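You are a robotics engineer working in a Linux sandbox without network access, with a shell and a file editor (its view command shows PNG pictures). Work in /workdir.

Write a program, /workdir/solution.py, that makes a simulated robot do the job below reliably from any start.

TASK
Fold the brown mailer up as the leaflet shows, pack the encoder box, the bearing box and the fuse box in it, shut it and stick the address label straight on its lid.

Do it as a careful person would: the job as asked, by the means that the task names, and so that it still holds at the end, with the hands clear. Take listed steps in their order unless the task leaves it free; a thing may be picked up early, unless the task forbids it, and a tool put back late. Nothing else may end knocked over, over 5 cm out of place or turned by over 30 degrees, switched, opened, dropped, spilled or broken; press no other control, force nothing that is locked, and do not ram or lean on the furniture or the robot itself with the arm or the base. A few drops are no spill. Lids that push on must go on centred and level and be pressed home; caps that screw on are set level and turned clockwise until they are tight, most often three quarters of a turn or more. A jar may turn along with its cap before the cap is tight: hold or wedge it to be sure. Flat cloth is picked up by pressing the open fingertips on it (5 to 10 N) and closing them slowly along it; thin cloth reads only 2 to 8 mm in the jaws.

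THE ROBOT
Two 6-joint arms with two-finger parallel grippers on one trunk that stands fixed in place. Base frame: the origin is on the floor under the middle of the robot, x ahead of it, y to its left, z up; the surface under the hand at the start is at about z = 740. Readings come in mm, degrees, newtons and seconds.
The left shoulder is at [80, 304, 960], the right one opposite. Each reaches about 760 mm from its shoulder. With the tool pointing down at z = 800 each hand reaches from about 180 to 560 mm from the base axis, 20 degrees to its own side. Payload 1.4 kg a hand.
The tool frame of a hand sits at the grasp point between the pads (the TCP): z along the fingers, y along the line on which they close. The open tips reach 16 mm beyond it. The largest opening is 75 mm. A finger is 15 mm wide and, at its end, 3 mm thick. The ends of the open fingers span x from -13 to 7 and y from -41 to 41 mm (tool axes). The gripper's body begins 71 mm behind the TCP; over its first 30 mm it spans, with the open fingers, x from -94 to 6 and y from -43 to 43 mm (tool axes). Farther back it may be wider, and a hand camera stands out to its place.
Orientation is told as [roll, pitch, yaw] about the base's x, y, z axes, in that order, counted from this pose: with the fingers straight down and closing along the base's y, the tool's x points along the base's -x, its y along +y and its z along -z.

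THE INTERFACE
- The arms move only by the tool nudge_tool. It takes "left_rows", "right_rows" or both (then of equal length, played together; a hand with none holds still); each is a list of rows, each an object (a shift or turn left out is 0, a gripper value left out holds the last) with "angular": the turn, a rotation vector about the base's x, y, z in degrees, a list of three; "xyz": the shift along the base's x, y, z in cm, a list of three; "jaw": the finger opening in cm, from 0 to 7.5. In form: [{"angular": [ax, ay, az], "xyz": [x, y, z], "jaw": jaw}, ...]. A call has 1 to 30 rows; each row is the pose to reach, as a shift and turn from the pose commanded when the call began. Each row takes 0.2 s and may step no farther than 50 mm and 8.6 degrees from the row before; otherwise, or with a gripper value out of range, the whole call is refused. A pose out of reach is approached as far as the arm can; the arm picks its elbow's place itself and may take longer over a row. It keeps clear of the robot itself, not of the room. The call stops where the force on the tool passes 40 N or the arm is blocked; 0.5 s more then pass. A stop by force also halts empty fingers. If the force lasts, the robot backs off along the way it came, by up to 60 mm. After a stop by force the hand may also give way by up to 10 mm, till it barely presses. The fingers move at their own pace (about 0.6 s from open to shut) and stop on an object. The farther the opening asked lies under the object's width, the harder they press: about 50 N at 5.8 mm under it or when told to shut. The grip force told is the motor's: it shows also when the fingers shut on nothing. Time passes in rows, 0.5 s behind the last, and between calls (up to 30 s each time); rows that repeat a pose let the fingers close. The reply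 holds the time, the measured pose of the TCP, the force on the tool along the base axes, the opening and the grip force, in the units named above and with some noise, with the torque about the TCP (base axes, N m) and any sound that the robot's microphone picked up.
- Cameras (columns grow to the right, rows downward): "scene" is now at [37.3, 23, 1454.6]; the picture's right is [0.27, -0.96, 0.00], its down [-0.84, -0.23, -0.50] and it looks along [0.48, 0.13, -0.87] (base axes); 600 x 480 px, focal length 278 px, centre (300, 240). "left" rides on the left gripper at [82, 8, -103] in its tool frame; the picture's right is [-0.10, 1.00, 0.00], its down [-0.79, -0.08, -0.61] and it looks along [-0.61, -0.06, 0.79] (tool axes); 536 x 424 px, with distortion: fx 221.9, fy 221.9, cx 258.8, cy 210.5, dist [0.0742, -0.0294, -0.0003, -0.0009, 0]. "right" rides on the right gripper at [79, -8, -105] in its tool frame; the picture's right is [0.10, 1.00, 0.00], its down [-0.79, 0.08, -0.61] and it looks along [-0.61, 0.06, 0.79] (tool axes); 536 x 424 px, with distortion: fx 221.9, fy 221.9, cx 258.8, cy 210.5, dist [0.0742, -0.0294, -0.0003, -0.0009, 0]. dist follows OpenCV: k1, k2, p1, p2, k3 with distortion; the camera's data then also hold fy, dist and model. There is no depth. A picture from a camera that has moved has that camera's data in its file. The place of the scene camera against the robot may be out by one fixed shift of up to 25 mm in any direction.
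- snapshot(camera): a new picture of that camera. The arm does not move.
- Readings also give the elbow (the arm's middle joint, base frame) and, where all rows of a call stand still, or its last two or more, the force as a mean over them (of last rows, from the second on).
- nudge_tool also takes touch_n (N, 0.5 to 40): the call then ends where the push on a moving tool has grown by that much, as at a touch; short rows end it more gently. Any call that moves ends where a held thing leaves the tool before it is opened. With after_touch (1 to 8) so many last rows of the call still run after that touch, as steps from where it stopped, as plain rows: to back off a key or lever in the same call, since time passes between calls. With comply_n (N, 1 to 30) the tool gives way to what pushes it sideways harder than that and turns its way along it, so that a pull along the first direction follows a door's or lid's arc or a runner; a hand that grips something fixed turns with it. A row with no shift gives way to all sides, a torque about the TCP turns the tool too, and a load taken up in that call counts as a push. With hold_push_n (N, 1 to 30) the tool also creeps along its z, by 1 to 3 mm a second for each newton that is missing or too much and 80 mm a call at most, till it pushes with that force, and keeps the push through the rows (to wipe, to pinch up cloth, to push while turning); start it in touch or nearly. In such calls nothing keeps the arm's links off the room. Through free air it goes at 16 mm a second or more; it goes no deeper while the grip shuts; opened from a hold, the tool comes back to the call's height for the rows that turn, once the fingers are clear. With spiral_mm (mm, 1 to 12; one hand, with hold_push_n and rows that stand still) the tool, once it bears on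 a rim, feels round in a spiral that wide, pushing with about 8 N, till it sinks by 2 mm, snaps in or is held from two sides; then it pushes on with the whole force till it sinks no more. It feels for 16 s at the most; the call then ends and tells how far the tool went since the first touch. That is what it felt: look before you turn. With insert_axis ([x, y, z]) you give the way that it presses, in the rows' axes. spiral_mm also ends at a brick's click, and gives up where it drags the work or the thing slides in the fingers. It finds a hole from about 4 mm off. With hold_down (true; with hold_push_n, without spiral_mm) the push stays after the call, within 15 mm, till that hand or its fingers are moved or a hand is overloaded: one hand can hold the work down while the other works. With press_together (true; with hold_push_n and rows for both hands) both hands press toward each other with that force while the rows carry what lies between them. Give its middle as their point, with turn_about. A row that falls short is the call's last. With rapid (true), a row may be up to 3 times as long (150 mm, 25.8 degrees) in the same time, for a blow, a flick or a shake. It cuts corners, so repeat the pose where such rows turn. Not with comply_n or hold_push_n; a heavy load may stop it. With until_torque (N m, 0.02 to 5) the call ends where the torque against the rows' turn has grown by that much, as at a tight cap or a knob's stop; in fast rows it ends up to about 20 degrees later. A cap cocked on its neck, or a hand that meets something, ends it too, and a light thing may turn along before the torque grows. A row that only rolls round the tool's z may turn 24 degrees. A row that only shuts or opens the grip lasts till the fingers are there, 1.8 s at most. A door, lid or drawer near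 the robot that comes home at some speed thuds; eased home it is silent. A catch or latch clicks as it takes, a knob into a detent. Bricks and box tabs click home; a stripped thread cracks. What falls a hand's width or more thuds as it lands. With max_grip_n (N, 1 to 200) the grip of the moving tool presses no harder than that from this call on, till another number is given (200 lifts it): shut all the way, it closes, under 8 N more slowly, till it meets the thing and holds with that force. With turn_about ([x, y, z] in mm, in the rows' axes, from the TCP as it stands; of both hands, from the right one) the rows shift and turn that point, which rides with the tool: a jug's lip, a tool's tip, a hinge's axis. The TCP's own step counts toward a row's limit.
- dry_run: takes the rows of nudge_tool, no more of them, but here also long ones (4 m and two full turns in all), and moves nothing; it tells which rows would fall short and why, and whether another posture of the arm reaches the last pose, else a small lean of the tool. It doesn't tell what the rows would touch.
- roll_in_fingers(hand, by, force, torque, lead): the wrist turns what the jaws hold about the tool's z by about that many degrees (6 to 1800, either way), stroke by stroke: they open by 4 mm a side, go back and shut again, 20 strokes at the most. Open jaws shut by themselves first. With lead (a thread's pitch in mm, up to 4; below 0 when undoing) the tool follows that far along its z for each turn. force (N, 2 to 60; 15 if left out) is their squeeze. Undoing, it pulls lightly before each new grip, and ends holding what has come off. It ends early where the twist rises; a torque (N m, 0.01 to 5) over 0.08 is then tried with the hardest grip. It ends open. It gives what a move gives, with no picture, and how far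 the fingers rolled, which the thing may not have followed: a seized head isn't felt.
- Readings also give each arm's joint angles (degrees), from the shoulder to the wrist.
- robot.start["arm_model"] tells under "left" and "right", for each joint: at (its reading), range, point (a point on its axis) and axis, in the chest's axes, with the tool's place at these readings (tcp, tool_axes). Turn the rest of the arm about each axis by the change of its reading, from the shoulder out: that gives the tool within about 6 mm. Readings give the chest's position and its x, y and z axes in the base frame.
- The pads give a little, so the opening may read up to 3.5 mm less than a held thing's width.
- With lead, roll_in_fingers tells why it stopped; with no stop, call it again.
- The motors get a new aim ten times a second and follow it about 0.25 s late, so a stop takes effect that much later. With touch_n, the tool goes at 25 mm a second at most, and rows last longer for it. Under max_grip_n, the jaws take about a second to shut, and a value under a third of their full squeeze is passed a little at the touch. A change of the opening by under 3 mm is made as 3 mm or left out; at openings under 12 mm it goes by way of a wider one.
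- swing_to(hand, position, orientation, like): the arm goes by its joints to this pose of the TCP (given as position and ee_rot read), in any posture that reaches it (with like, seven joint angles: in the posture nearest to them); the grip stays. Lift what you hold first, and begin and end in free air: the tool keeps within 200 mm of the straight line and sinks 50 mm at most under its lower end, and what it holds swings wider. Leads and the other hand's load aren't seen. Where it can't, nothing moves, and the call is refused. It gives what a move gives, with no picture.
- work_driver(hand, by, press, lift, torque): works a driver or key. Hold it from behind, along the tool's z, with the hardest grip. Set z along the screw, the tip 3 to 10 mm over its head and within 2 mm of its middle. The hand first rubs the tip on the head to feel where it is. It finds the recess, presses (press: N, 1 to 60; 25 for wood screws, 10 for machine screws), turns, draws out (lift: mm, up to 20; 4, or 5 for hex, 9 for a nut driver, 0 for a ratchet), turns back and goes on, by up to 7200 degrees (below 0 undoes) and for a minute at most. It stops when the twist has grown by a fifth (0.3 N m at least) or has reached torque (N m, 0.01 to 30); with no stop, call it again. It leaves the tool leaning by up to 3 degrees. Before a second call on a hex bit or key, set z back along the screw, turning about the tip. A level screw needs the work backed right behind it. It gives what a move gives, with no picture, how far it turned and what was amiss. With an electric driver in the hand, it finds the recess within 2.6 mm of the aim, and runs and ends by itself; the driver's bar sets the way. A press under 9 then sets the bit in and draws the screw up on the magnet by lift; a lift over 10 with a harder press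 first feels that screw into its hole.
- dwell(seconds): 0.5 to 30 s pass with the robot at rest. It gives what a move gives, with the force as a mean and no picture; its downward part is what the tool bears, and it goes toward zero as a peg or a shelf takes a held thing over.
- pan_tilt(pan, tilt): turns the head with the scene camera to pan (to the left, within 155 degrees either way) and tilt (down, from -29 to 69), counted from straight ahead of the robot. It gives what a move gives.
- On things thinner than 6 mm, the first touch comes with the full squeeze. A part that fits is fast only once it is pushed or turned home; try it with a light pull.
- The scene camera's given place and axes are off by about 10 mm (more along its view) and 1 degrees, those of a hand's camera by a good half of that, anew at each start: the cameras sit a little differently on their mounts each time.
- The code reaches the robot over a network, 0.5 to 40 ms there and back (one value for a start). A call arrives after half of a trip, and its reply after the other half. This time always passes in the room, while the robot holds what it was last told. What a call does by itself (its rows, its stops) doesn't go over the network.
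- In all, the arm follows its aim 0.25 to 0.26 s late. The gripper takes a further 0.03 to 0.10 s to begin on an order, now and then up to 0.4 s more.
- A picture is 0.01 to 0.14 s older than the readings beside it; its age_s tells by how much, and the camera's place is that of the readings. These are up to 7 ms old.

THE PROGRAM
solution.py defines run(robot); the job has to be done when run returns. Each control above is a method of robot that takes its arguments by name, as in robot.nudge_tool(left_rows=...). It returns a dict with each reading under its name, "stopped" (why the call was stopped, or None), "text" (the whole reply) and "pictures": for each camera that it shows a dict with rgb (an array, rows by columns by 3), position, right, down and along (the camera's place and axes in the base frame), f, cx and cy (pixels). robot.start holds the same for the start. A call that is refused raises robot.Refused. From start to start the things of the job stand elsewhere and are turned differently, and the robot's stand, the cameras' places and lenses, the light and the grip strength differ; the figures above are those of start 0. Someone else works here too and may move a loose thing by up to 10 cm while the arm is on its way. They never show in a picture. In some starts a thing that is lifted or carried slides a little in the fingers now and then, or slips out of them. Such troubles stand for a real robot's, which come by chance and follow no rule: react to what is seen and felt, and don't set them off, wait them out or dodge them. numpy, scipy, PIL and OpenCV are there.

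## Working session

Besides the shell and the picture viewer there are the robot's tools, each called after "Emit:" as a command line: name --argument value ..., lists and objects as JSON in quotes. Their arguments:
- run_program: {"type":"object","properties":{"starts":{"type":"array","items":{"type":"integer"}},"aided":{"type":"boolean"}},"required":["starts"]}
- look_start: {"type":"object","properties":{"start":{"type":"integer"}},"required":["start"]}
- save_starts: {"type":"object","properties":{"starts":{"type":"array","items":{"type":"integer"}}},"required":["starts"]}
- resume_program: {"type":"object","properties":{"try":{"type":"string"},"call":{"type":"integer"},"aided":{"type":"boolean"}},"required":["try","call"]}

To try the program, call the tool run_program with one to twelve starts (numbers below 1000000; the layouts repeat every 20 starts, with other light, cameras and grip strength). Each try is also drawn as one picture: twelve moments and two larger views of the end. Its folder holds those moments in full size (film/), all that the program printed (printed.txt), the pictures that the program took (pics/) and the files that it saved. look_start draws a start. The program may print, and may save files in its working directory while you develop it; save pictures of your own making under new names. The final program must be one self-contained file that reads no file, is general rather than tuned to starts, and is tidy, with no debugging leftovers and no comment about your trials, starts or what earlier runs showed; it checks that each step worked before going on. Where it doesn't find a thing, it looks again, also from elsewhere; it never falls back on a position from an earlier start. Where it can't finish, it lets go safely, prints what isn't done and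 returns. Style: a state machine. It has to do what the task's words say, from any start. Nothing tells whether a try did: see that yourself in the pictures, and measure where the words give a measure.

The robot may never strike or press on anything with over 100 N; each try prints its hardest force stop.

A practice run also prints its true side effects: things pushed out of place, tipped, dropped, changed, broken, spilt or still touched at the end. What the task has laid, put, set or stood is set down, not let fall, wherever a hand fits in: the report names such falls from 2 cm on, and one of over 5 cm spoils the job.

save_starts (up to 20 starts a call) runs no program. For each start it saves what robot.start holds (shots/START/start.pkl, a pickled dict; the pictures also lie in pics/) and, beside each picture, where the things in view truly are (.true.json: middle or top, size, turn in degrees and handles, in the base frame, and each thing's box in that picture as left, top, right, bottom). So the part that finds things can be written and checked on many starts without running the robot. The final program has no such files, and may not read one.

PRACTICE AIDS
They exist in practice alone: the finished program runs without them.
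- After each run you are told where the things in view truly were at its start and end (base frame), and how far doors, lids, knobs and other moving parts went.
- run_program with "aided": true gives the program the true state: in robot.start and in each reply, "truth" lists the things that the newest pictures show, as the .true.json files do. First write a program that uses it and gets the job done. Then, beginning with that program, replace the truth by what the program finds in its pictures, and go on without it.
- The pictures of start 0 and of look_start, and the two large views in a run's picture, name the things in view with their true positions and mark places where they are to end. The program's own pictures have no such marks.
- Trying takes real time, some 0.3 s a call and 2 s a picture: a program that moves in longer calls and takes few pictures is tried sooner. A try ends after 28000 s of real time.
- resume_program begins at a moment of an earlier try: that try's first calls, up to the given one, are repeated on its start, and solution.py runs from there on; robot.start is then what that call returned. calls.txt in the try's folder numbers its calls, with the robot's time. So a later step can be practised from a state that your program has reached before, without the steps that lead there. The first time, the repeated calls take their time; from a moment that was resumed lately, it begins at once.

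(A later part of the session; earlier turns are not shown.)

View /workdir/v/sc0.png

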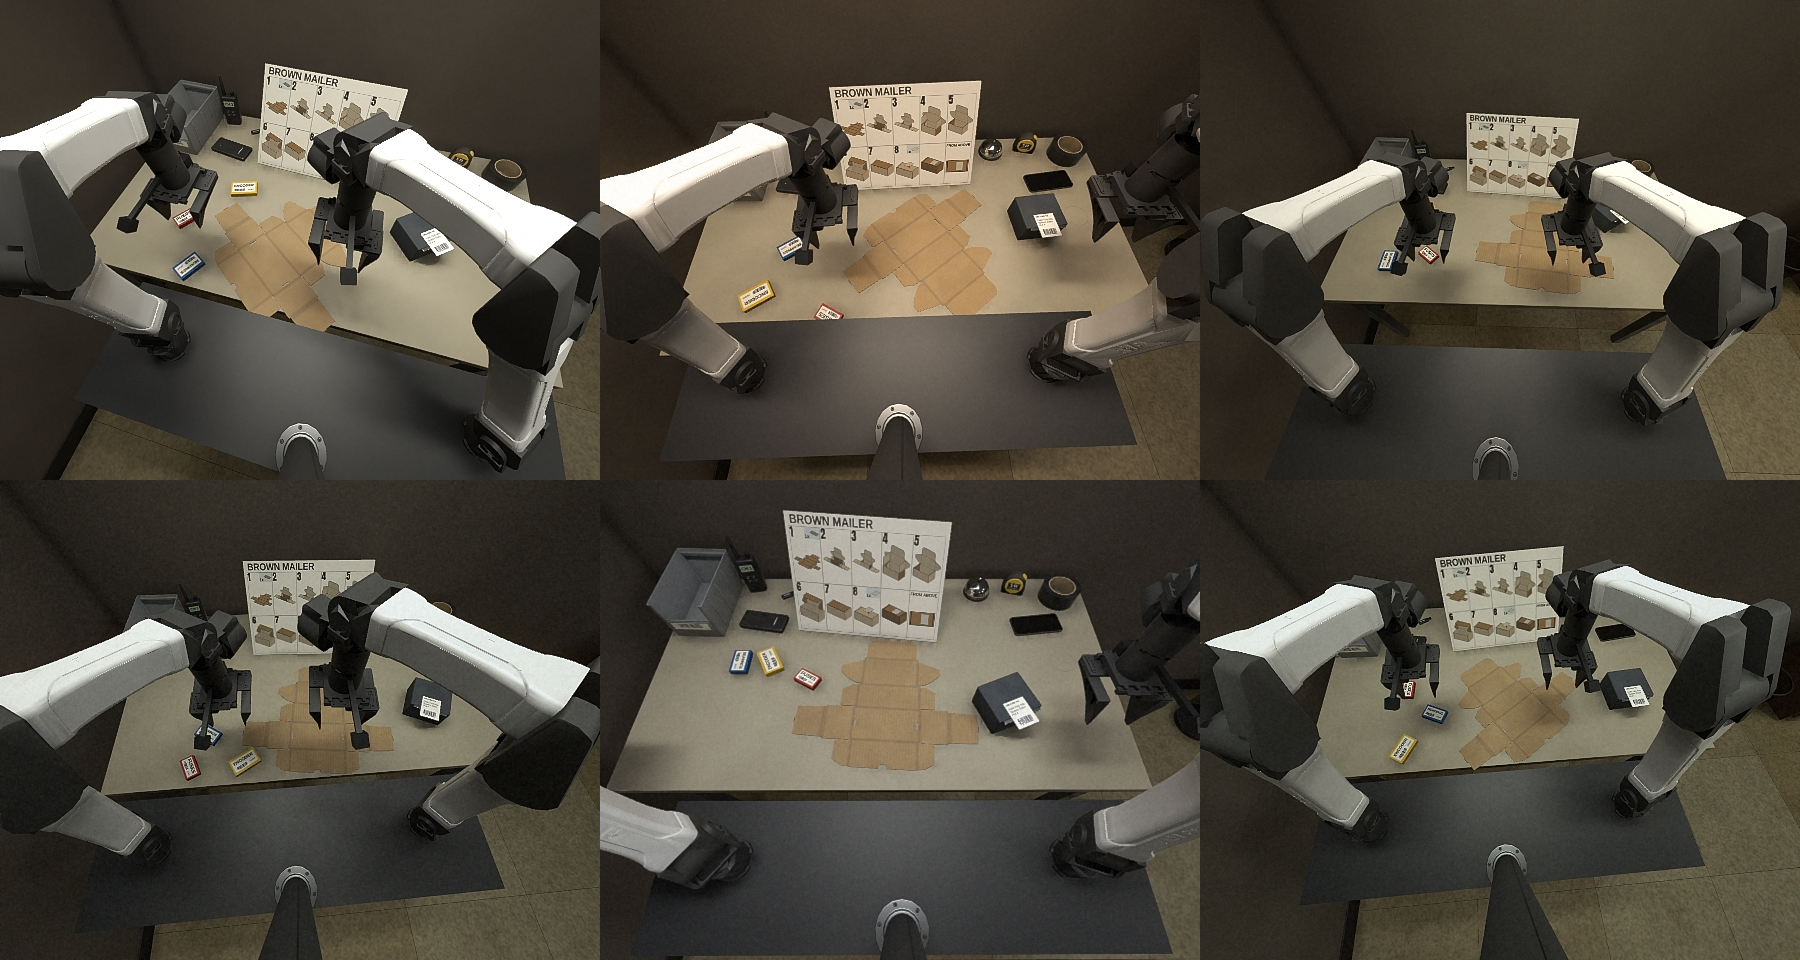

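View /workdir/v/sc6.png

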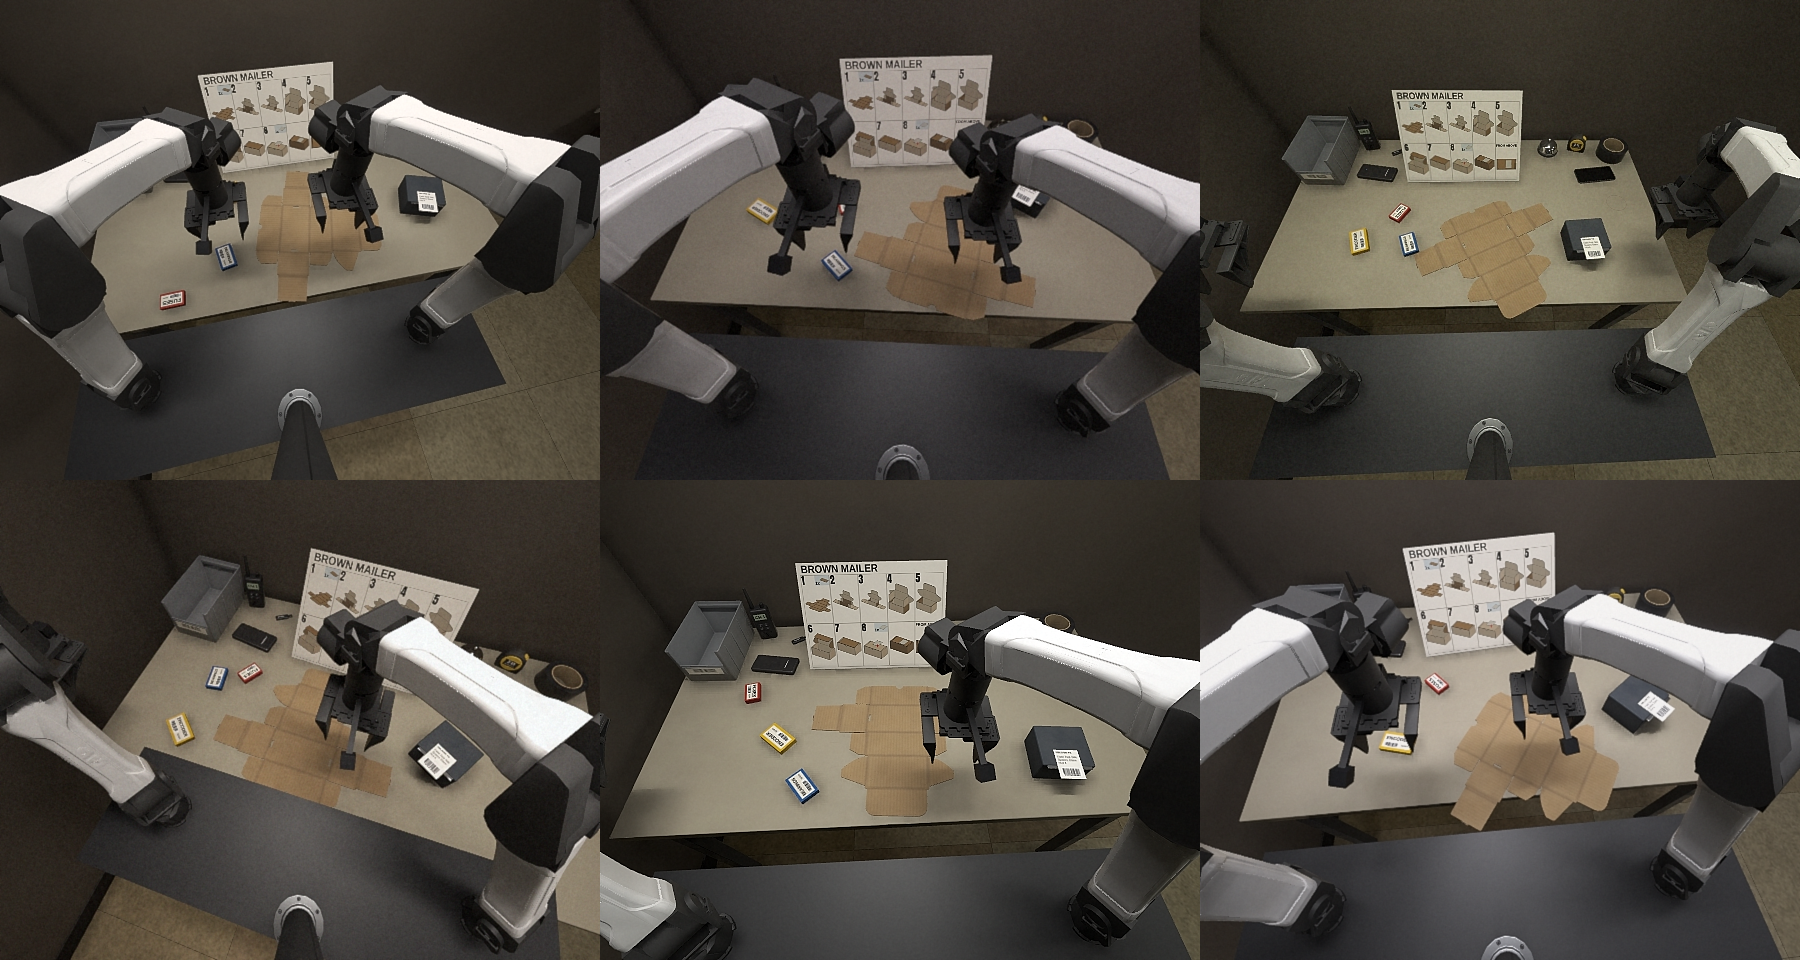

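View /workdir/v/sc12.png

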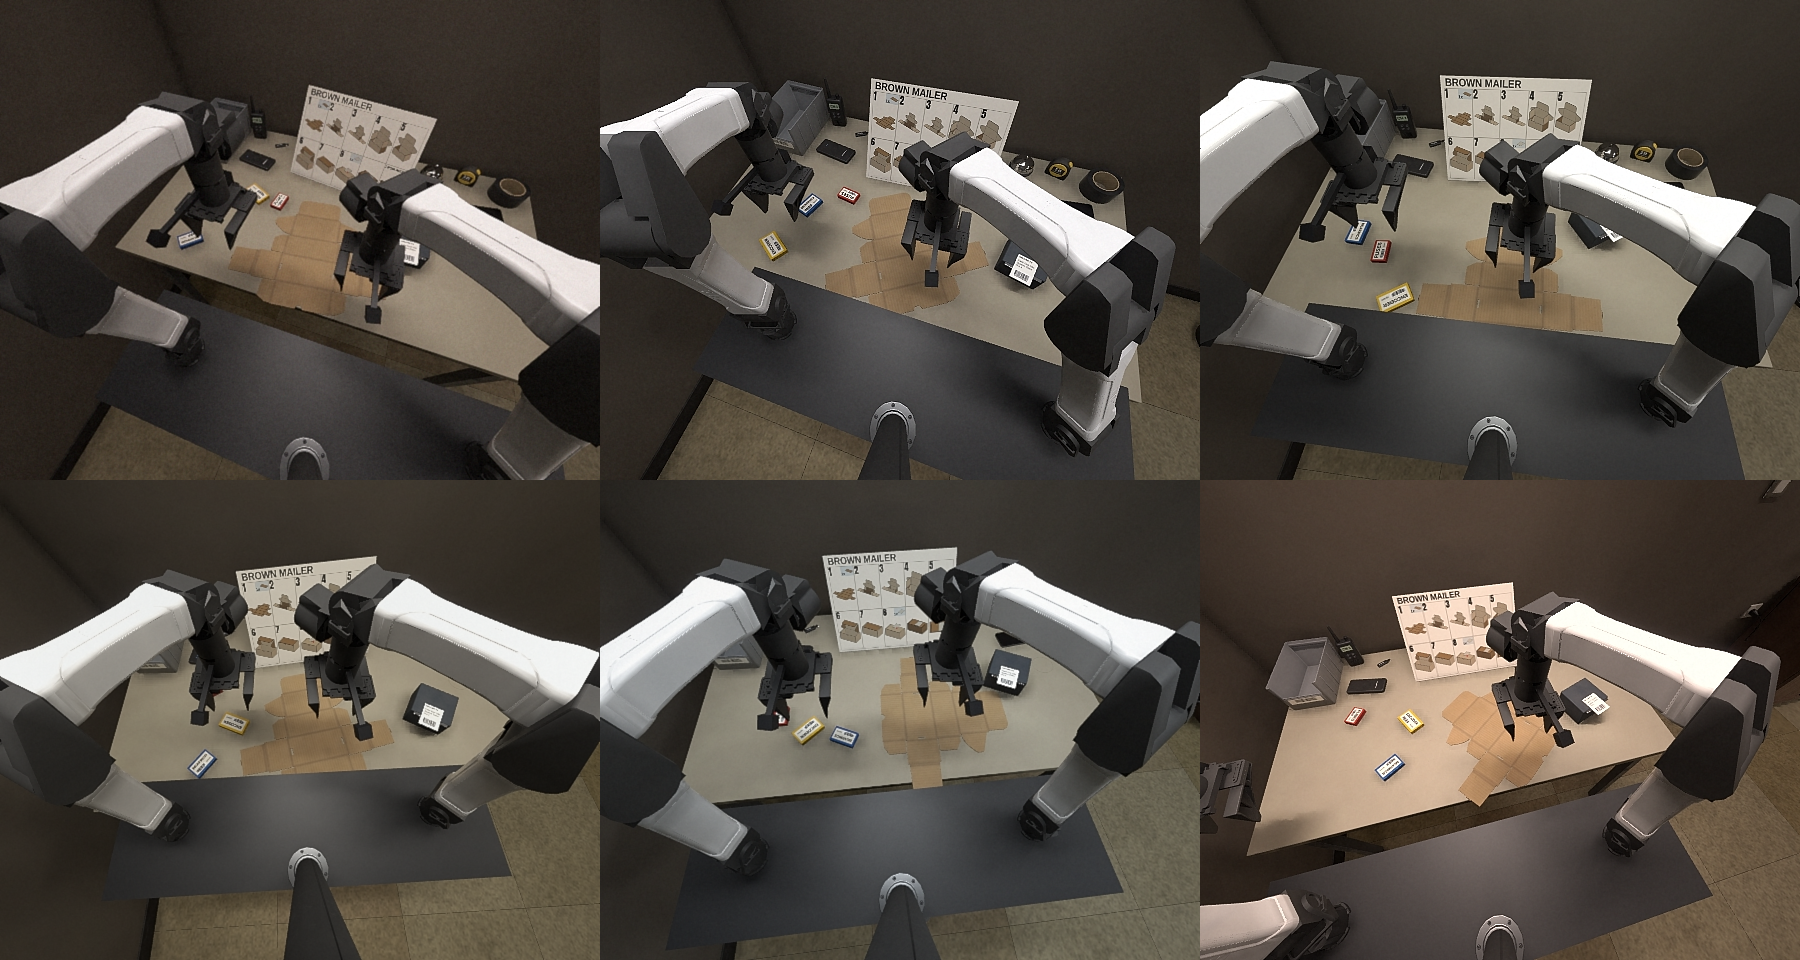

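```bash
cd /workdir; python3 - <<'E'
import json
for i in (4,19,9):
    t=json.load(open(f'shots/{i}/pics/000_scene.true.json'))['things']
    print(i)
    for x in t:
        x.pop('box',0); print('   ',x)
E
```

```text
4
    {'name': 'brown mailer', 'centre': [381.0, 39.0, 741.0], 'size': [176.0, 93.0, 3.0], 'yaw': -94.0, 'tilt': 0, 'foot_top_z': [740.0, 743.0]}
    {'name': 'encoder box', 'centre': [578.0, 373.0, 748.0], 'size': [85.0, 52.0, 16.0], 'yaw': 28.0, 'tilt': 0, 'foot_top_z': [740.0, 756.0]}
    {'name': 'brown mailer inside', 'top': [385.0, 39.0, 743.0], 'size': [132.0, 66.0], 'yaw': -94.0}
    {'name': 'bearing box', 'centre': [576.0, 457.0, 748.0], 'size': [75.0, 48.0, 16.0], 'yaw': 180.0, 'tilt': 0, 'foot_top_z': [740.0, 756.0]}
    {'name': 'fuse box', 'centre': [517.0, 258.0, 748.0], 'size': [65.0, 42.0, 16.0], 'yaw': -120.0, 'tilt': 0, 'foot_top_z': [740.0, 756.0]}
    {'name': 'address label', 'centre': [377.0, -287.0, 815.0], 'size': [55.0, 72.0, 0.0], 'yaw': -67.0, 'tilt': 0, 'foot_top_z': [815.0, 816.0]}
    {'name': 'label feeder', 'centre': [420.0, -268.0, 777.0], 'size': [120.0, 118.0, 75.0], 'yaw': -67.0, 'tilt': 0, 'foot_top_z': [740.0, 815.0]}
    {'name': 'brown mailer right inner wall', 'centre': [368.0, -165.0, 741.0], 'handles': [[367.0, -193.0, 741.0]], 'moves': 'turns', 'axis': [-1.0, 0.06, 0.0], 'pivot': [371.0, -129.0, 741.0], 'now': -0.0, 'shut_open': [90.0, 0.0]}
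    {'name': 'brown mailer right wall top', 'centre': [371.0, -126.0, 741.0], 'moves': 'turns', 'axis': [-1.0, 0.06, 0.0], 'pivot': [371.0, -122.0, 741.0], 'now': -0.0, 'shut_open': [90.0, 0.0]}
    {'name': 'brown mailer right outer wall', 'centre': [373.0, -86.0, 741.0], 'moves': 'turns', 'axis': [-1.0, 0.06, 0.0], 'pivot': [376.0, -49.0, 741.0], 'now': -0.0, 'shut_open': [90.0, 0.0]}
    {'name': 'brown mailer right front ear', 'centre': [293.0, -61.0, 741.0], 'handles': [[296.0, -76.0, 741.0]], 'moves': 'turns', 'axis': [-1.0, 0.06, 0.0], 'pivot': [292.0, -41.0, 741.0], 'now': -0.0, 'shut_open': [90.0, 0.0]}
    {'name': 'brown mailer right back ear', 'centre': [456.0, -71.0, 741.0], 'handles': [[451.0, -85.0, 741.0]], 'moves': 'turns', 'axis': [-1.0, 0.06, 0.0], 'pivot': [459.0, -51.0, 741.0], 'now': 0.0, 'shut_open': [90.0, 0.0]}
    {'name': 'brown mailer left inner wall', 'centre': [394.0, 242.0, 741.0], 'handles': [[395.0, 271.0, 741.0]], 'moves': 'turns', 'axis': [1.0, -0.06, 0.0], 'pivot': [391.0, 207.0, 741.0], 'now': -0.0, 'shut_open': [90.0, 0.0]}
    {'name': 'brown mailer right lid wing', 'centre': [537.0, -74.0, 741.0], 'handles': [[542.0, -104.0, 741.0]], 'moves': 'turns', 'axis': [-1.0, 0.06, 0.0], 'pivot': [539.0, -48.0, 741.0], 'now': 0.0, 'shut_open': [90.0, 0.0]}
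19
    {'name': 'brown mailer', 'centre': [451.0, 8.0, 741.0], 'size': [176.0, 93.0, 3.0], 'yaw': -73.0, 'tilt': 0, 'foot_top_z': [740.0, 743.0]}
    {'name': 'encoder box', 'centre': [472.0, 424.0, 748.0], 'size': [85.0, 52.0, 16.0], 'yaw': -57.0, 'tilt': 0, 'foot_top_z': [740.0, 756.0]}
    {'name': 'brown mailer inside', 'top': [455.0, 9.0, 743.0], 'size': [132.0, 66.0], 'yaw': -73.0}
    {'name': 'bearing box', 'centre': [528.0, 270.0, 748.0], 'size': [75.0, 48.0, 16.0], 'yaw': 175.0, 'tilt': 0, 'foot_top_z': [740.0, 756.0]}
    {'name': 'fuse box', 'centre': [567.0, 354.0, 748.0], 'size': [65.0, 42.0, 16.0], 'yaw': 97.0, 'tilt': 0, 'foot_top_z': [740.0, 756.0]}
    {'name': 'address label', 'centre': [538.0, -283.0, 815.0], 'size': [55.0, 72.0, 0.0], 'yaw': -93.0, 'tilt': 0, 'foot_top_z': [815.0, 816.0]}
    {'name': 'label feeder', 'centre': [585.0, -286.0, 777.0], 'size': [120.0, 118.0, 75.0], 'yaw': -93.0, 'tilt': 0, 'foot_top_z': [740.0, 815.0]}
    {'name': 'brown mailer right front ear', 'centre': [405.0, -117.0, 741.0], 'handles': [[413.0, -129.0, 741.0]], 'moves': 'turns', 'axis': [-0.95, -0.3, 0.0], 'pivot': [397.0, -98.0, 741.0], 'now': -0.0, 'shut_open': [90.0, 0.0]}
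    {'name': 'brown mailer right inner wall', 'centre': [512.0, -186.0, 741.0], 'handles': [[521.0, -214.0, 741.0]], 'moves': 'turns', 'axis': [-0.95, -0.3, 0.0], 'pivot': [502.0, -152.0, 741.0], 'now': -0.0, 'shut_open': [90.0, 0.0]}
    {'name': 'brown mailer right wall top', 'centre': [501.0, -149.0, 741.0], 'moves': 'turns', 'axis': [-0.95, -0.3, 0.0], 'pivot': [500.0, -146.0, 741.0], 'now': -0.0, 'shut_open': [90.0, 0.0]}
    {'name': 'brown mailer right outer wall', 'centre': [489.0, -111.0, 741.0], 'moves': 'turns', 'axis': [-0.95, -0.3, 0.0], 'pivot': [478.0, -76.0, 741.0], 'now': -0.0, 'shut_open': [90.0, 0.0]}
    {'name': 'brown mailer left inner wall', 'centre': [391.0, 203.0, 741.0], 'handles': [[382.0, 230.0, 741.0]], 'moves': 'turns', 'axis': [0.95, 0.3, 0.0], 'pivot': [401.0, 169.0, 741.0], 'now': -0.0, 'shut_open': [90.0, 0.0]}
9
    {'name': 'brown mailer', 'centre': [297.0, 105.0, 741.0], 'size': [176.0, 93.0, 3.0], 'yaw': -91.0, 'tilt': 0, 'foot_top_z': [740.0, 743.0]}
    {'name': 'encoder box', 'centre': [259.0, 439.0, 748.0], 'size': [85.0, 52.0, 16.0], 'yaw': -134.0, 'tilt': 0, 'foot_top_z': [740.0, 756.0]}
    {'name': 'brown mailer inside', 'top': [301.0, 105.0, 743.0], 'size': [132.0, 66.0], 'yaw': -91.0}
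    {'name': 'bearing box', 'centre': [445.0, 417.0, 748.0], 'size': [75.0, 48.0, 16.0], 'yaw': 8.0, 'tilt': 0, 'foot_top_z': [740.0, 756.0]}
    {'name': 'fuse box', 'centre': [493.0, 330.0, 748.0], 'size': [65.0, 42.0, 16.0], 'yaw': 146.0, 'tilt': 0, 'foot_top_z': [740.0, 756.0]}
    {'name': 'address label', 'centre': [352.0, -218.0, 815.0], 'size': [55.0, 72.0, 0.0], 'yaw': -124.0, 'tilt': 0, 'foot_top_z': [815.0, 816.0]}
    {'name': 'brown mailer right outer wall', 'centre': [294.0, -20.0, 741.0], 'moves': 'turns', 'axis': [-1.0, 0.02, 0.0], 'pivot': [295.0, 17.0, 741.0], 'now': -0.0, 'shut_open': [90.0, 0.0]}
    {'name': 'brown mailer right front ear', 'centre': [213.0, 1.0, 741.0], 'handles': [[217.0, -13.0, 741.0]], 'moves': 'turns', 'axis': [-1.0, 0.02, 0.0], 'pivot': [211.0, 22.0, 741.0], 'now': -0.0, 'shut_open': [90.0, 0.0]}
    {'name': 'brown mailer right wall top', 'centre': [293.0, -60.0, 741.0], 'moves': 'turns', 'axis': [-1.0, 0.02, 0.0], 'pivot': [293.0, -56.0, 741.0], 'now': -0.0, 'shut_open': [90.0, 0.0]}
    {'name': 'brown mailer right back ear', 'centre': [376.0, -2.0, 741.0], 'handles': [[372.0, -16.0, 741.0]], 'moves': 'turns', 'axis': [-1.0, 0.02, 0.0], 'pivot': [379.0, 18.0, 741.0], 'now': 0.0, 'shut_open': [90.0, 0.0]}
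    {'name': 'brown mailer right inner wall', 'centre': [293.0, -99.0, 741.0], 'handles': [[292.0, -127.0, 741.0]], 'moves': 'turns', 'axis': [-1.0, 0.02, 0.0], 'pivot': [293.0, -63.0, 741.0], 'now': -0.0, 'shut_open': [90.0, 0.0]}
    {'name': 'brown mailer front wall', 'centre': [214.0, 107.0, 741.0], 'moves': 'turns', 'axis': [0.02, 1.0, 0.0], 'pivot': [250.0, 106.0, 741.0], 'now': -0.0, 'shut_open': [90.0, 0.0]}
    {'name': 'brown mailer back wall', 'centre': [380.0, 103.0, 741.0], 'moves': 'turns', 'axis': [-0.02, -1.0, 0.0], 'pivot': [343.0, 104.0, 741.0], 'now': -0.0, 'shut_open': [90.0, 0.0]}
    {'name': 'brown mailer right lid wing', 'centre': [457.0, -2.0, 741.0], 'handles': [[464.0, -31.0, 741.0]], 'moves': 'turns', 'axis': [-1.0, 0.02, 0.0], 'pivot': [458.0, 25.0, 741.0], 'now': 0.0, 'shut_open': [90.0, 0.0]}
    {'name': 'brown mailer lid', 'centre': [461.0, 102.0, 741.0], 'moves': 'turns', 'axis': [-0.02, -1.0, 0.0], 'pivot': [416.0, 103.0, 741.0], 'now': -0.0, 'shut_open': [90.0, 0.0]}
    {'name': 'brown mailer left front ear', 'centre': [218.0, 212.0, 741.0], 'handles': [[222.0, 226.0, 741.0]], 'moves': 'turns', 'axis': [1.0, -0.02, 0.0], 'pivot': [215.0, 192.0, 741.0], 'now': -0.0, 'shut_open': [90.0, 0.0]}
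```

```bash
cd /workdir; cat > lib0.py <<'E'
import numpy as np, cv2, json, pickle, time
from scipy.spatial.transform import Rotation as Rot
R0=np.diag([-1.,1,-1])
def rpy2R(r): return Rot.from_euler('xyz',r,degrees=True).as_matrix()@R0
def R2rpy(R): return Rot.from_matrix(R@R0).as_euler('xyz',degrees=True)
class B:
    def __init__(s,robot):
        s.r=robot; s.last=robot.start
        s.p={h:np.array(robot.start[h+'_position'],float) for h in('left','right')}
        s.R={h:rpy2R(robot.start[h+'_ee_rot']) for h in('left','right')}
    def rows(s,h,p,R,n,jaw=None):
        d=np.array(p,float)-s.p[h]; w=Rot.from_matrix(R@s.R[h].T).as_rotvec(degrees=True)
        out=[]
        for i in range(1,n+1):
            r={'xyz':list(d*i/n/10),'angular':list(w*i/n)}
            if jaw is not None: r['jaw']=jaw/10
            out.append(r)
        return out
    def go(s,h,p,rpy=None,jaw=None,step=35,**k):
        R=s.R[h] if rpy is None else rpy2R(rpy)
        d=np.linalg.norm(np.array(p)-s.p[h]); w=np.linalg.norm(Rot.from_matrix(R@s.R[h].T).as_rotvec(degrees=True))
        n=min(30,int(max(1,np.ceil(d/step),np.ceil(w/7))))
        o=s.r.nudge_tool(**{h+'_rows':s.rows(h,p,R,n,jaw)},**k)
        s.p[h]=np.array(p,float); s.R[h]=R; s.last=o
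        print(h,np.round(p,1),rpy,'->',o[h+'_position'],o[h+'_ee_rot'],o[h+'_ft_force'],o['stopped'],o['clock'],list(o.get('pictures',{})))
        return o
E
cat lib0.py > solution.py; cat >> solution.py <<'E'
def run(robot):
    b=B(robot)
    print(robot.start['text'])
    print(robot.start.keys())
    o=b.go('right',[400,-100,980],[0,0,0])
    print(o['text']); print(o.keys())
    o=robot.snapshot(camera='right'); print(o['text']); print(o.keys())
    b.go('right',[380,40,980],[0,15,0]); robot.snapshot(camera='right')
    b.go('right',[520,40,980],[0,15,0]); robot.snapshot(camera='right')
    for y in (-60,40,140):
        for z in (990,900):
            b.go('right',[660,y,z+40],[0,-70,0]); robot.snapshot(camera='right')
    b.go('right',[400,-100,980],[0,0,0])
    o=robot.snapshot(camera='scene'); print(o.get('truth'))
E
```

```text
(no output)
```

Emit:
run_program --starts '[4]' --aided true

```text
start 4: the program ran to its end; ended at 16 s after 20 calls; force stops 0; side effects: none; picture: runs/002_start4/film.png
truly, at the start (base frame, mm): brown mailer middle [381.0, 39.0, 741.0], turned -94.0 degrees; encoder box middle [578.0, 373.0, 748.0], turned 28.0 degrees; brown mailer inside top [385.0, 39.0, 743.0], turned -94.0 degrees; bearing box middle [576.0, 457.0, 748.0], turned 180.0 degrees; fuse box middle [517.0, 258.0, 748.0], turned -120.0 degrees; address label middle [377.0, -287.0, 815.0], turned -67.0 degrees; label feeder middle [420.0, -268.0, 777.0], turned -67.0 degrees; brown mailer right inner wall middle [368.0, -165.0, 741.0], turned to -0.0 degrees (shut 90.0, open 0.0); brown mailer right wall top middle [371.0, -126.0, 741.0], turned to -0.0 degrees (shut 90.0, open 0.0); brown mailer right outer wall middle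 [373.0, -86.0, 741.0], turned to -0.0 degrees (shut 90.0, open 0.0); brown mailer right front ear middle [293.0, -61.0, 741.0], turned to -0.0 degrees (shut 90.0, open 0.0); brown mailer right back ear middle [456.0, -71.0, 741.0], turned to 0.0 degrees (shut 90.0, open 0.0); brown mailer left inner wall middle [394.0, 242.0, 741.0], turned to -0.0 degrees (shut 90.0, open 0.0); brown mailer right lid wing middle [537.0, -74.0, 741.0], turned to 0.0 degrees (shut 90.0, open 0.0)
truly, at the end (base frame, mm): brown mailer middle [381.0, 39.0, 741.0], turned -94.0 degrees; encoder box middle [578.0, 373.0, 748.0], turned 28.0 degrees; brown mailer inside top [385.0, 39.0, 743.0], turned -94.0 degrees; bearing box middle [576.0, 457.0, 748.0], turned 180.0 degrees; fuse box middle [517.0, 258.0, 748.0], turned -120.0 degrees; address label middle [377.0, -287.0, 815.0], turned -67.0 degrees; label feeder middle [420.0, -268.0, 777.0], turned -67.0 degrees; brown mailer right inner wall middle [368.0, -165.0, 741.0], turned to -0.0 degrees (shut 90.0, open 0.0); brown mailer right wall top middle [371.0, -126.0, 741.0], turned to -0.0 degrees (shut 90.0, open 0.0); brown mailer right outer wall middle [373.0, -86.0, 741.0], turned to -0.0 degrees (shut 90.0, open 0.0); brown mailer right front ear middle [293.0, -61.0, 741.0], turned to -0.0 degrees (shut 90.0, open 0.0); brown mailer right back ear middle [456.0, -71.0, 741.0], turned to 0.0 degrees (shut 90.0, open 0.0); brown mailer front wall middle [298.0, 44.0, 741.0], turned to -0.0 degrees (shut 90.0, open 0.0); brown mailer right lid wing middle [537.0, -74.0, 741.0], turned to 0.0 degrees (shut 90.0, open 0.0); brown mailer back wall middle [464.0, 34.0, 741.0], turned to -0.0 degrees (shut 90.0, open 0.0);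 brown mailer left inner wall middle [394.0, 242.0, 741.0], turned to -0.0 degrees (shut 90.0, open 0.0)
truly, parts that move: brown mailer right inner wall turns from 90 (shut) to 0 (open) degrees: -0 at the start, -0 to -0 on the way, -0 at the end; brown mailer right wall top turns from 90 (shut) to 0 (open) degrees: -0 at the start, -0 to -0 on the way, -0 at the end; brown mailer right outer wall turns from 90 (shut) to 0 (open) degrees: -0 at the start, -0 to -0 on the way, -0 at the end; brown mailer right front ear turns from 90 (shut) to 0 (open) degrees: -0 at the start, -0 to -0 on the way, -0 at the end; brown mailer right back ear turns from 90 (shut) to 0 (open) degrees: 0 at the start, 0 to 0 on the way, 0 at the end; brown mailer left inner wall turns from 90 (shut) to 0 (open) degrees: -0 at the start, -0 to -0 on the way, -0 at the end; brown mailer right lid wing turns from 90 (shut) to 0 (open) degrees: 0 at the start, 0 to 0 on the way, 0 at the end; brown mailer back wall turns from 90 (shut) to 0 (open) degrees: -0 at the start, -0 to -0 on the way, -0 at the end
e': 'brown mailer inside', 'top': [385.0, 39.0, 743.0], 'size': [132.0, 66.0], 'yaw': -94.0}, {'name': 'bearing box', 'centre': [576.0, 457.0, 748.0], 'size': [75.0, 48.0, 16.0], 'yaw': 180.0, 'tilt': 0, 'foot_top_z': [740.0, 756.0]}, {'name': 'fuse box', 'centre': [517.0, 258.0, 748.0], 'size': [65.0, 42.0, 16.0], 'yaw': -120.0, 'tilt': 0, 'foot_top_z': [740.0, 756.0]}, {'name': 'address label', 'centre': [377.0, -287.0, 815.0], 'size': [55.0, 72.0, 0.0], 'yaw': -67.0, 'tilt': 0, 'foot_top_z': [815.0, 816.0]}, {'name': 'label feeder', 'centre': [420.0, -268.0, 777.0], 'size': [120.0, 118.0, 75.0], 'yaw': -67.0, 'tilt': 0, 'foot_top_z': [740.0, 815.0]}, {'name': 'brown mailer right inner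 wall', 'centre': [368.0, -165.0, 741.0], 'handles': [[367.0, -193.0, 741.0]], 'moves': 'turns', 'axis': [-1.0, 0.06, 0.0], 'pivot': [371.0, -129.0, 741.0], 'now': -0.0, 'shut_open': [90.0, 0.0]}, {'name': 'brown mailer right wall top', 'centre': [371.0, -126.0, 741.0], 'moves': 'turns', 'axis': [-1.0, 0.06, 0.0], 'pivot': [371.0, -122.0, 741.0], 'now': -0.0, 'shut_open': [90.0, 0.0]}, {'name': 'brown mailer right outer wall', 'centre': [373.0, -86.0, 741.0], 'moves': 'turns', 'axis': [-1.0, 0.06, 0.0], 'pivot': [376.0, -49.0, 741.0], 'now': -0.0, 'shut_open': [90.0, 0.0]}, {'name': 'brown mailer right front ear', 'centre': [293.0, -61.0, 741.0], 'handles': [[296.0, -76.0, 741.0]], 'moves': 'turns', 'axis': [-1.0, 0.06, 0.0], 'pivot': [292.0, -41.0, 741.0], 'now': -0.0, 'shut_open': [90.0, 0.0]}, {'name': 'brown mailer right back ear', 'centre': [456.0, -71.0, 741.0], 'handles': [[451.0, -85.0, 741.0]], 'moves': 'turns', 'axis': [-1.0, 0.06, 0.0], 'pivot': [459.0, -51.0, 741.0], 'now': 0.0, 'shut_open': [90.0, 0.0]}, {'name': 'brown mailer front wall', 'centre': [298.0, 44.0, 741.0], 'moves': 'turns', 'axis': [0.06, 1.0, 0.0], 'pivot': [335.0, 42.0, 741.0], 'now': -0.0, 'shut_open': [90.0, 0.0]}, {'name': 'brown mailer right lid wing', 'centre': [537.0, -74.0, 741.0], 'handles': [[542.0, -104.0, 741.0]], 'moves': 'turns', 'axis': [-1.0, 0.06, 0.0], 'pivot': [539.0, -48.0, 741.0], 'now': 0.0, 'shut_open': [90.0, 0.0]}, {'name': 'brown mailer back wall', 'centre': [464.0, 34.0, 741.0], 'moves': 'turns', 'axis': [-0.06, -1.0, 0.0], 'pivot': [427.0, 36.0, 741.0], 'now': -0.0, 'shut_open': [90.0, 0.0]}, {'name': 'brown mailer lid', 'centre': [545.0, 29.0, 741.0], 'moves': 'turns', 'axis': [-0.06, -1.0, 0.0], 'pivot': [500.0, 31.0, 741.0], 'now': -0.0, 'shut_open': [90.0, 0.0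]}]
```

```bash
cd /workdir; ls -R runs | head -80; cut -c1-400 runs/002_start4/printed.txt | sed -n 18,100p; cat runs/002_start4/calls.txt | cut -c1-200
```

```text
runs:
002_start4

runs/002_start4:
calls.txt
film
film.png
pics
printed.txt
solution.py

runs/002_start4/film:
00_0s.png
01_0s.png
02_7s.png
03_7s.png
04_7s.png
05_12s.png
06_12s.png
07_16s.png
08_16s.png
09_16s.png
10_16s.png
11_16s.png

runs/002_start4/pics:
000_left.json
000_left.png
000_right.json
000_right.png
000_scene.json
000_scene.png
002_right.json
002_right.png
004_right.json
004_right.png
006_right.json
006_right.png
009_right.json
009_right.png
011_right.json
011_right.png
013_right.json
013_right.png
015_right.json
015_right.png
018_right.json
018_right.png
020_right.json
020_right.png
022_scene.json
022_scene.png
chest position: [0.1, 0.0, 960.1]
chest axes: [[1.0, 0.0004, 0.0], [-0.0004, 1.0, 0.0], [0.0, 0.0, 1.0]]
head pan, tilt: [0.5, 63.4]
dict_keys(['stopped', 'text', 'clock', 'left_position', 'left_ee_rot', 'left_ft_force', 'left_ft_torque', 'left_grip_width', 'left_gripper_force', 'left_joint angles', 'left_elbow', 'right_position', 'right_ee_rot', 'right_ft_force', 'right_ft_torque', 'right_grip_width', 'right_gripper_force', 'right_joint angles', 'right_elbow', 'chest position', 'chest axes', 'head pan, tilt', 'truth', 'picture
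right [ 400 -100  980] [0, 0, 0] -> [415.2, -96.3, 980.4] [2.5, -5.1, 1.0] [-6.5, -3.4, -3.6] None 2.6 []
clock: 2.6
left_position: [254.2, 586.9, 953.5]
left_ee_rot: [0.9, -0.5, 0.7]
left_ft_force: [0.2, -0.2, -0.5]
left_ft_torque: [0.0, 0.0, -0.01]
left_grip_width: 75.0
left_gripper_force: 0.1
left_joint angles: [-50.2, 21.6, 0.0, 84.7, 72.7, 90.2, -49.5]
left_elbow: [135.0, 390.1, 1205.0]
right_position: [415.2, -96.3, 980.4]
right_ee_rot: [2.5, -5.1, 1.0]
right_ft_force: [-6.5, -3.4, -3.6]
right_ft_torque: [0.1, -0.3, 0.05]
right_grip_width: 75.0
right_gripper_force: 0.0
right_joint angles: [27.1, 36.7, 0.0, 55.3, 82.3, 90.0, 26.0]
right_elbow: [218.0, -219.0, 1172.0]
right joints allow a turn about the tool's z of: [90.0, 0.0]
chest position: [0.1, 0.0, 960.1]
chest axes: [[1.0, 0.0, 0.0], [0.0, 1.0, 0.0], [0.0, 0.0, 1.0]]
head pan, tilt: [0.5, 63.4]
dict_keys(['stopped', 'text', 'clock', 'left_position', 'left_ee_rot', 'left_ft_force', 'left_ft_torque', 'left_grip_width', 'left_gripper_force', 'left_joint angles', 'left_elbow', 'right_position', 'right_ee_rot', 'right_ft_force', 'right_ft_torque', 'right_grip_width', 'right_gripper_force', 'right_joint angles', 'right_elbow', "right joints allow a turn about the tool's z of", 'chest position'
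taken
dict_keys(['stopped', 'text', 'taken', 'truth', 'pictures'])
right [380  40 980] [0, 15, 0] -> [415.4, -95.5, 980.3] [2.5, -5.1, 0.4] [-7.4, -4.1, -4.9] None 3.3 []
right [520  40 980] [0, 15, 0] -> [420.8, -93.7, 980.3] [2.9, -5.8, 0.3] [-7.7, -4.1, -5.1] None 4.1 []
right [ 660  -60 1030] [0, -70, 0] -> [539.1, -200.5, 1030.8] [5.8, -83.7, -6.2] [0.3, 0.7, 2.2] None 7.3 []
right [660 -60 940] [0, -70, 0] -> [540.6, -199.3, 936.2] [1.2, -83.5, -1.5] [-0.1, 1.0, 1.6] None 8.5 []
right [ 660   40 1030] [0, -70, 0] -> [544.5, -98.9, 1016.6] [4.3, -85.7, -2.8] [0.3, -0.7, -2.8] None 9.9 []
right [660  40 940] [0, -70, 0] -> [541.2, -101.8, 936.0] [-9.5, -83.4, 10.3] [0.9, 1.2, 2.0] None 11.0 []
right [ 660  140 1030] [0, -70, 0] -> [544.4, 1.1, 1030.3] [17.7, -86.9, -16.0] [-2.4, -2.0, -1.5] None 12.4 []
right [660 140 940] [0, -70, 0] -> [542.2, -1.3, 939.7] [-16.5, -83.8, 17.5] [0.5, 0.0, 1.2] None 13.6 []
right [ 400 -100  980] [0, 0, 0] -> [289.2, -241.0, 969.7] [-0.6, -16.2, -1.1] [0.6, 1.3, -3.8] None 16.4 []
[{'name': 'brown mailer', 'centre': [381.0, 39.0, 741.0], 'size': [176.0, 93.0, 3.0], 'yaw': -94.0, 'tilt': 0, 'foot_top_z': [740.0, 743.0]}, {'name': 'encoder box', 'centre': [578.0, 373.0, 748.0], 'size': [85.0, 52.0, 16.0], 'yaw': 28.0, 'tilt': 0, 'foot_top_z': [740.0, 756.0]}, {'name': 'brown mailer inside', 'top': [385.0, 39.0, 743.0], 'size': [132.0, 66.0], 'yaw': -94.0}, {'name': 'bearing b
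1 2.6 s nudge_tool
2 2.6 s snapshot
3 3.3 s nudge_tool
4 3.4 s snapshot
5 4.1 s nudge_tool
6 4.2 s snapshot
7 7.3 s nudge_tool
8 7.3 s snapshot
9 8.5 s nudge_tool
10 8.5 s snapshot
11 9.9 s nudge_tool
12 9.9 s snapshot
13 11.0 s nudge_tool
14 11.1 s snapshot
15 12.4 s nudge_tool
16 12.5 s snapshot
17 13.6 s nudge_tool
18 13.6 s snapshot
19 16.4 s nudge_tool
20 16.4 s snapshot
```

View /workdir/runs/002_start4/film.png

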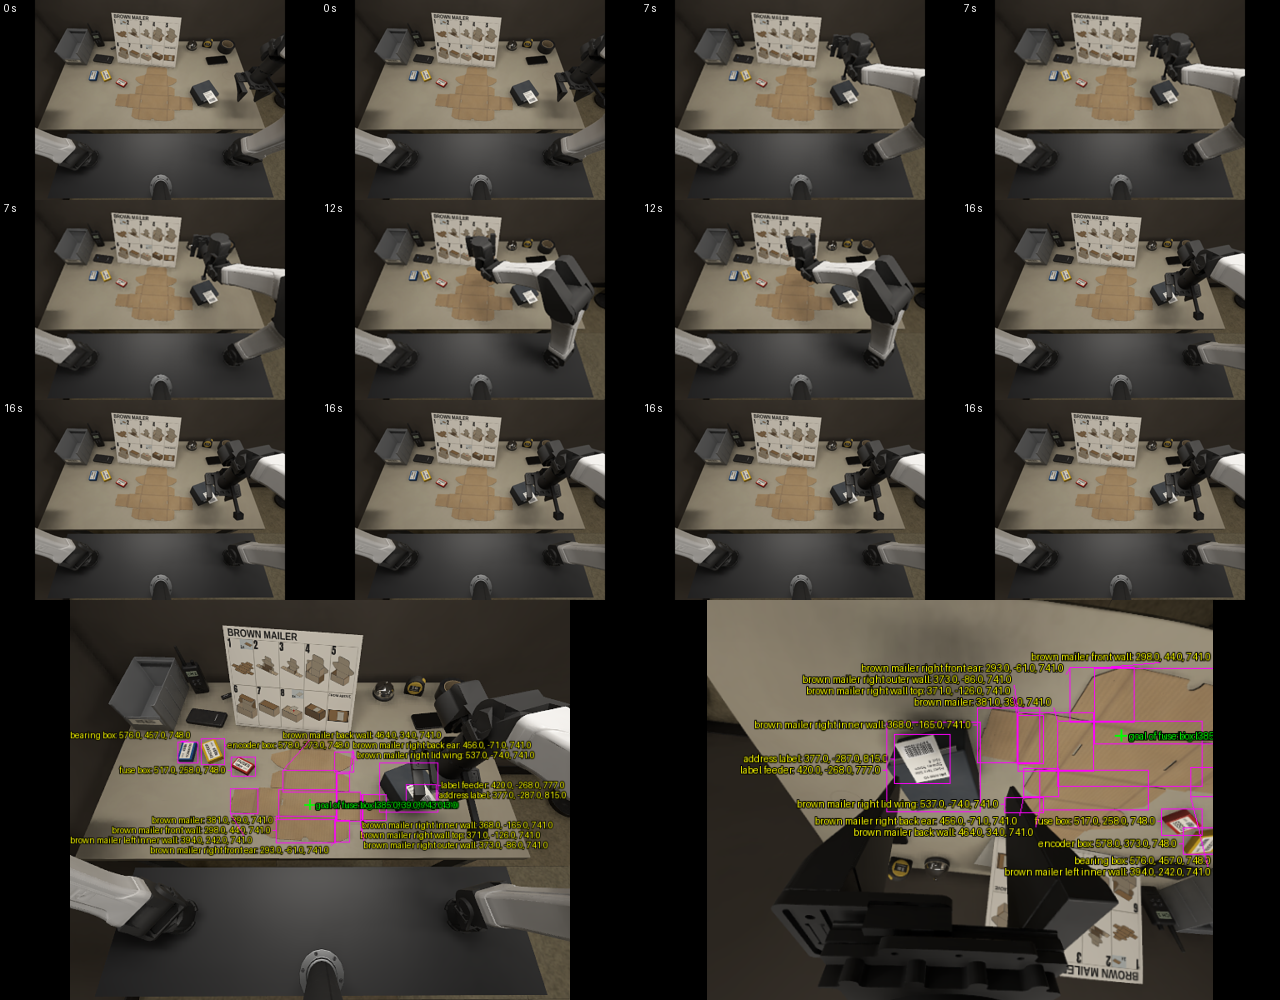

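```bash
cd /workdir; python3 -c "
import cv2, numpy as np
ims=[cv2.imread(f'runs/002_start4/pics/{i:03d}_right.png')[::-1,::-1] for i in (2,15,18,20)]
cv2.imwrite('v/a.png',np.vstack([np.hstack(ims[:2]),np.hstack(ims[2:])]))
"
```

```text
(no output)
```

View /workdir/v/a.png

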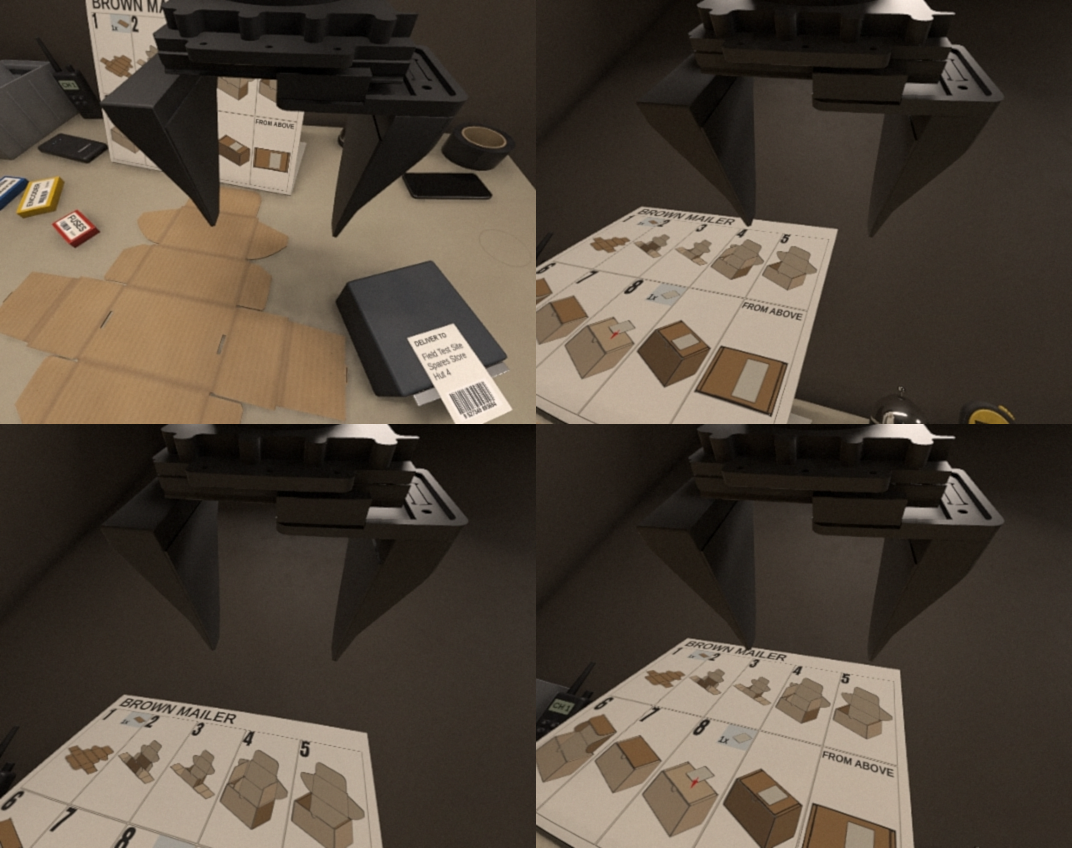

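```bash
cd /workdir; cat > kin.py <<'E'
import numpy as np
from scipy.spatial.transform import Rotation as Rot
R0=np.diag([-1.,1,-1])
def rpy2R(r): return Rot.from_euler('xyz',r,degrees=True).as_matrix()@R0
def R2rpy(R): return Rot.from_matrix(R@R0).as_euler('xyz',degrees=True)
def rot(axis,deg):
    a=np.asarray(axis,float); return Rot.from_rotvec(a/np.linalg.norm(a)*np.radians(deg)).as_matrix()
IDX=[0,1,3,4,5,6]
class Kin:
    def __init__(s,m,chest=(0,0,960)):
        s.at=np.array(m['at'])[IDX]; s.rng=np.array(m['range'])[IDX]
        s.pt=np.array(m['point'])[IDX]+chest; s.ax=np.array(m['axis'])[IDX]; s.ax/=np.linalg.norm(s.ax,axis=1)[:,None]
        s.tcp=np.array(m['tcp'])+chest; u,_,v=np.linalg.svd(np.array(m['tool_axes']).T); s.R=u@v
    def fk(s,q,full=False):
        R=np.eye(3); t=np.zeros(3); P=[];A=[]
        for i in range(6):
            P.append(R@s.pt[i]+t); A.append(R@s.ax[i])
            Ri=rot(s.ax[i],q[i]-s.at[i]); t=t+R@(s.pt[i]-Ri@s.pt[i]); R=R@Ri
        p=R@s.tcp+t
        if full: return p,R@s.R,np.array(P),np.array(A)
        return p,R@s.R
E
python3 - <<'E'
import pickle,numpy as np
from kin import *
np.set_printoptions(precision=2,suppress=True)
for i in (0,4,7):
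  d=pickle.load(open(f'shots/{i}/start.pkl','rb'))
  for h in ('left','right'):
    k=Kin(d['arm_model'][h]); p,R,P,A=k.fk([0,0,90,0,90,0],True)
    print(h,p,R2rpy(R)); print(np.hstack([P,A]))
    print(R.T@(P[3:]-p).T)
E
```

```text
left [ 565.31  299.99 1239.99] [-155.09  -90.    155.09]
[[  60.    300.    919.1     0.      0.     -1.  ]
 [  80.    299.92  960.      0.      1.      0.  ]
 [  80.    299.96 1224.02    0.      1.     -0.  ]
 [ 325.06  299.96 1283.99    0.      1.      0.  ]
 [ 399.05  300.   1323.46   -0.      0.      1.  ]
 [ 434.37  299.97 1283.95   -1.     -0.     -0.  ]]
[[ -44.01  -83.49  -43.97]
 [  -0.02    0.01   -0.02]
 [-240.24 -166.25 -130.93]]
right [ 565.29 -300.08 1240.05] [ 167.14  -89.99 -167.14]
[[  60.   -300.    919.1     0.      0.      1.  ]
 [  80.05 -299.99  960.      0.      1.      0.  ]
 [  80.05 -299.97 1223.98    0.      1.      0.  ]
 [ 325.   -299.95 1283.99    0.      1.     -0.  ]
 [ 398.94 -299.97 1323.52    0.     -0.     -1.  ]
 [ 434.31 -300.04 1284.05    1.      0.      0.  ]]
[[ -43.97  -83.48  -44.01]
 [   0.14    0.12    0.05]
 [-240.29 -166.34 -130.98]]
left [ 565.33  300.04 1239.98] [ 62.44 -89.99 -62.44]
[[  60.    300.    919.1     0.      0.     -1.  ]
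 [  80.02  300.01  960.     -0.      1.      0.  ]
 [  79.97  299.96 1223.95   -0.      1.     -0.  ]
 [ 325.05  299.99 1283.99   -0.      1.     -0.  ]
 [ 399.03  300.03 1323.44    0.     -0.      1.  ]
 [ 434.37  300.06 1283.94   -1.     -0.      0.  ]]
[[ -44.01  -83.45  -43.95]
 [  -0.03    0.01    0.04]
 [-240.27 -166.3  -130.96]]
right [ 565.33 -300.1  1240.  ] [ 35.81 -90.   -35.82]
[[  60.   -300.    919.1     0.      0.      1.  ]
 [  80.02 -300.    960.      0.      1.      0.  ]
 [  80.02 -299.96 1223.95    0.      1.      0.  ]
 [ 324.97 -299.96 1284.03    0.      1.      0.  ]
 [ 399.05 -300.01 1323.47   -0.     -0.     -1.  ]
 [ 434.34 -300.02 1284.      1.     -0.     -0.  ]]
[[ -44.02  -83.47  -43.99]
 [   0.1     0.06    0.06]
 [-240.36 -166.27 -130.99]]
left [ 565.34  300.09 1239.97] [ 73.03 -90.   -73.02]
[[  60.    300.    919.1     0.      0.     -1.  ]
 [  79.95  300.    960.     -0.      1.      0.  ]
 [  80.02  299.95 1224.06   -0.      1.      0.  ]
 [ 325.01  300.   1284.     -0.      1.      0.  ]
 [ 399.05  300.   1323.54    0.     -0.      1.  ]
 [ 434.32  300.03 1284.02   -1.     -0.      0.  ]]
[[ -44.03  -83.57  -44.06]
 [  -0.06   -0.06   -0.03]
 [-240.33 -166.3  -131.02]]
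right [ 565.27 -300.03 1240.04] [-168.51  -89.99  168.51]
[[  60.   -300.    919.1     0.      0.      1.  ]
 [  80.   -300.01  960.      0.      1.      0.  ]
 [  79.99 -300.   1223.99    0.      1.     -0.  ]
 [ 324.97 -300.01 1284.03    0.      1.      0.  ]
 [ 398.97 -300.06 1323.54    0.      0.     -1.  ]
 [ 434.29 -299.98 1284.04    1.      0.      0.  ]]
[[ -44.03  -83.53  -44.02]
 [   0.01   -0.04    0.05]
 [-240.29 -166.28 -130.97]]
```

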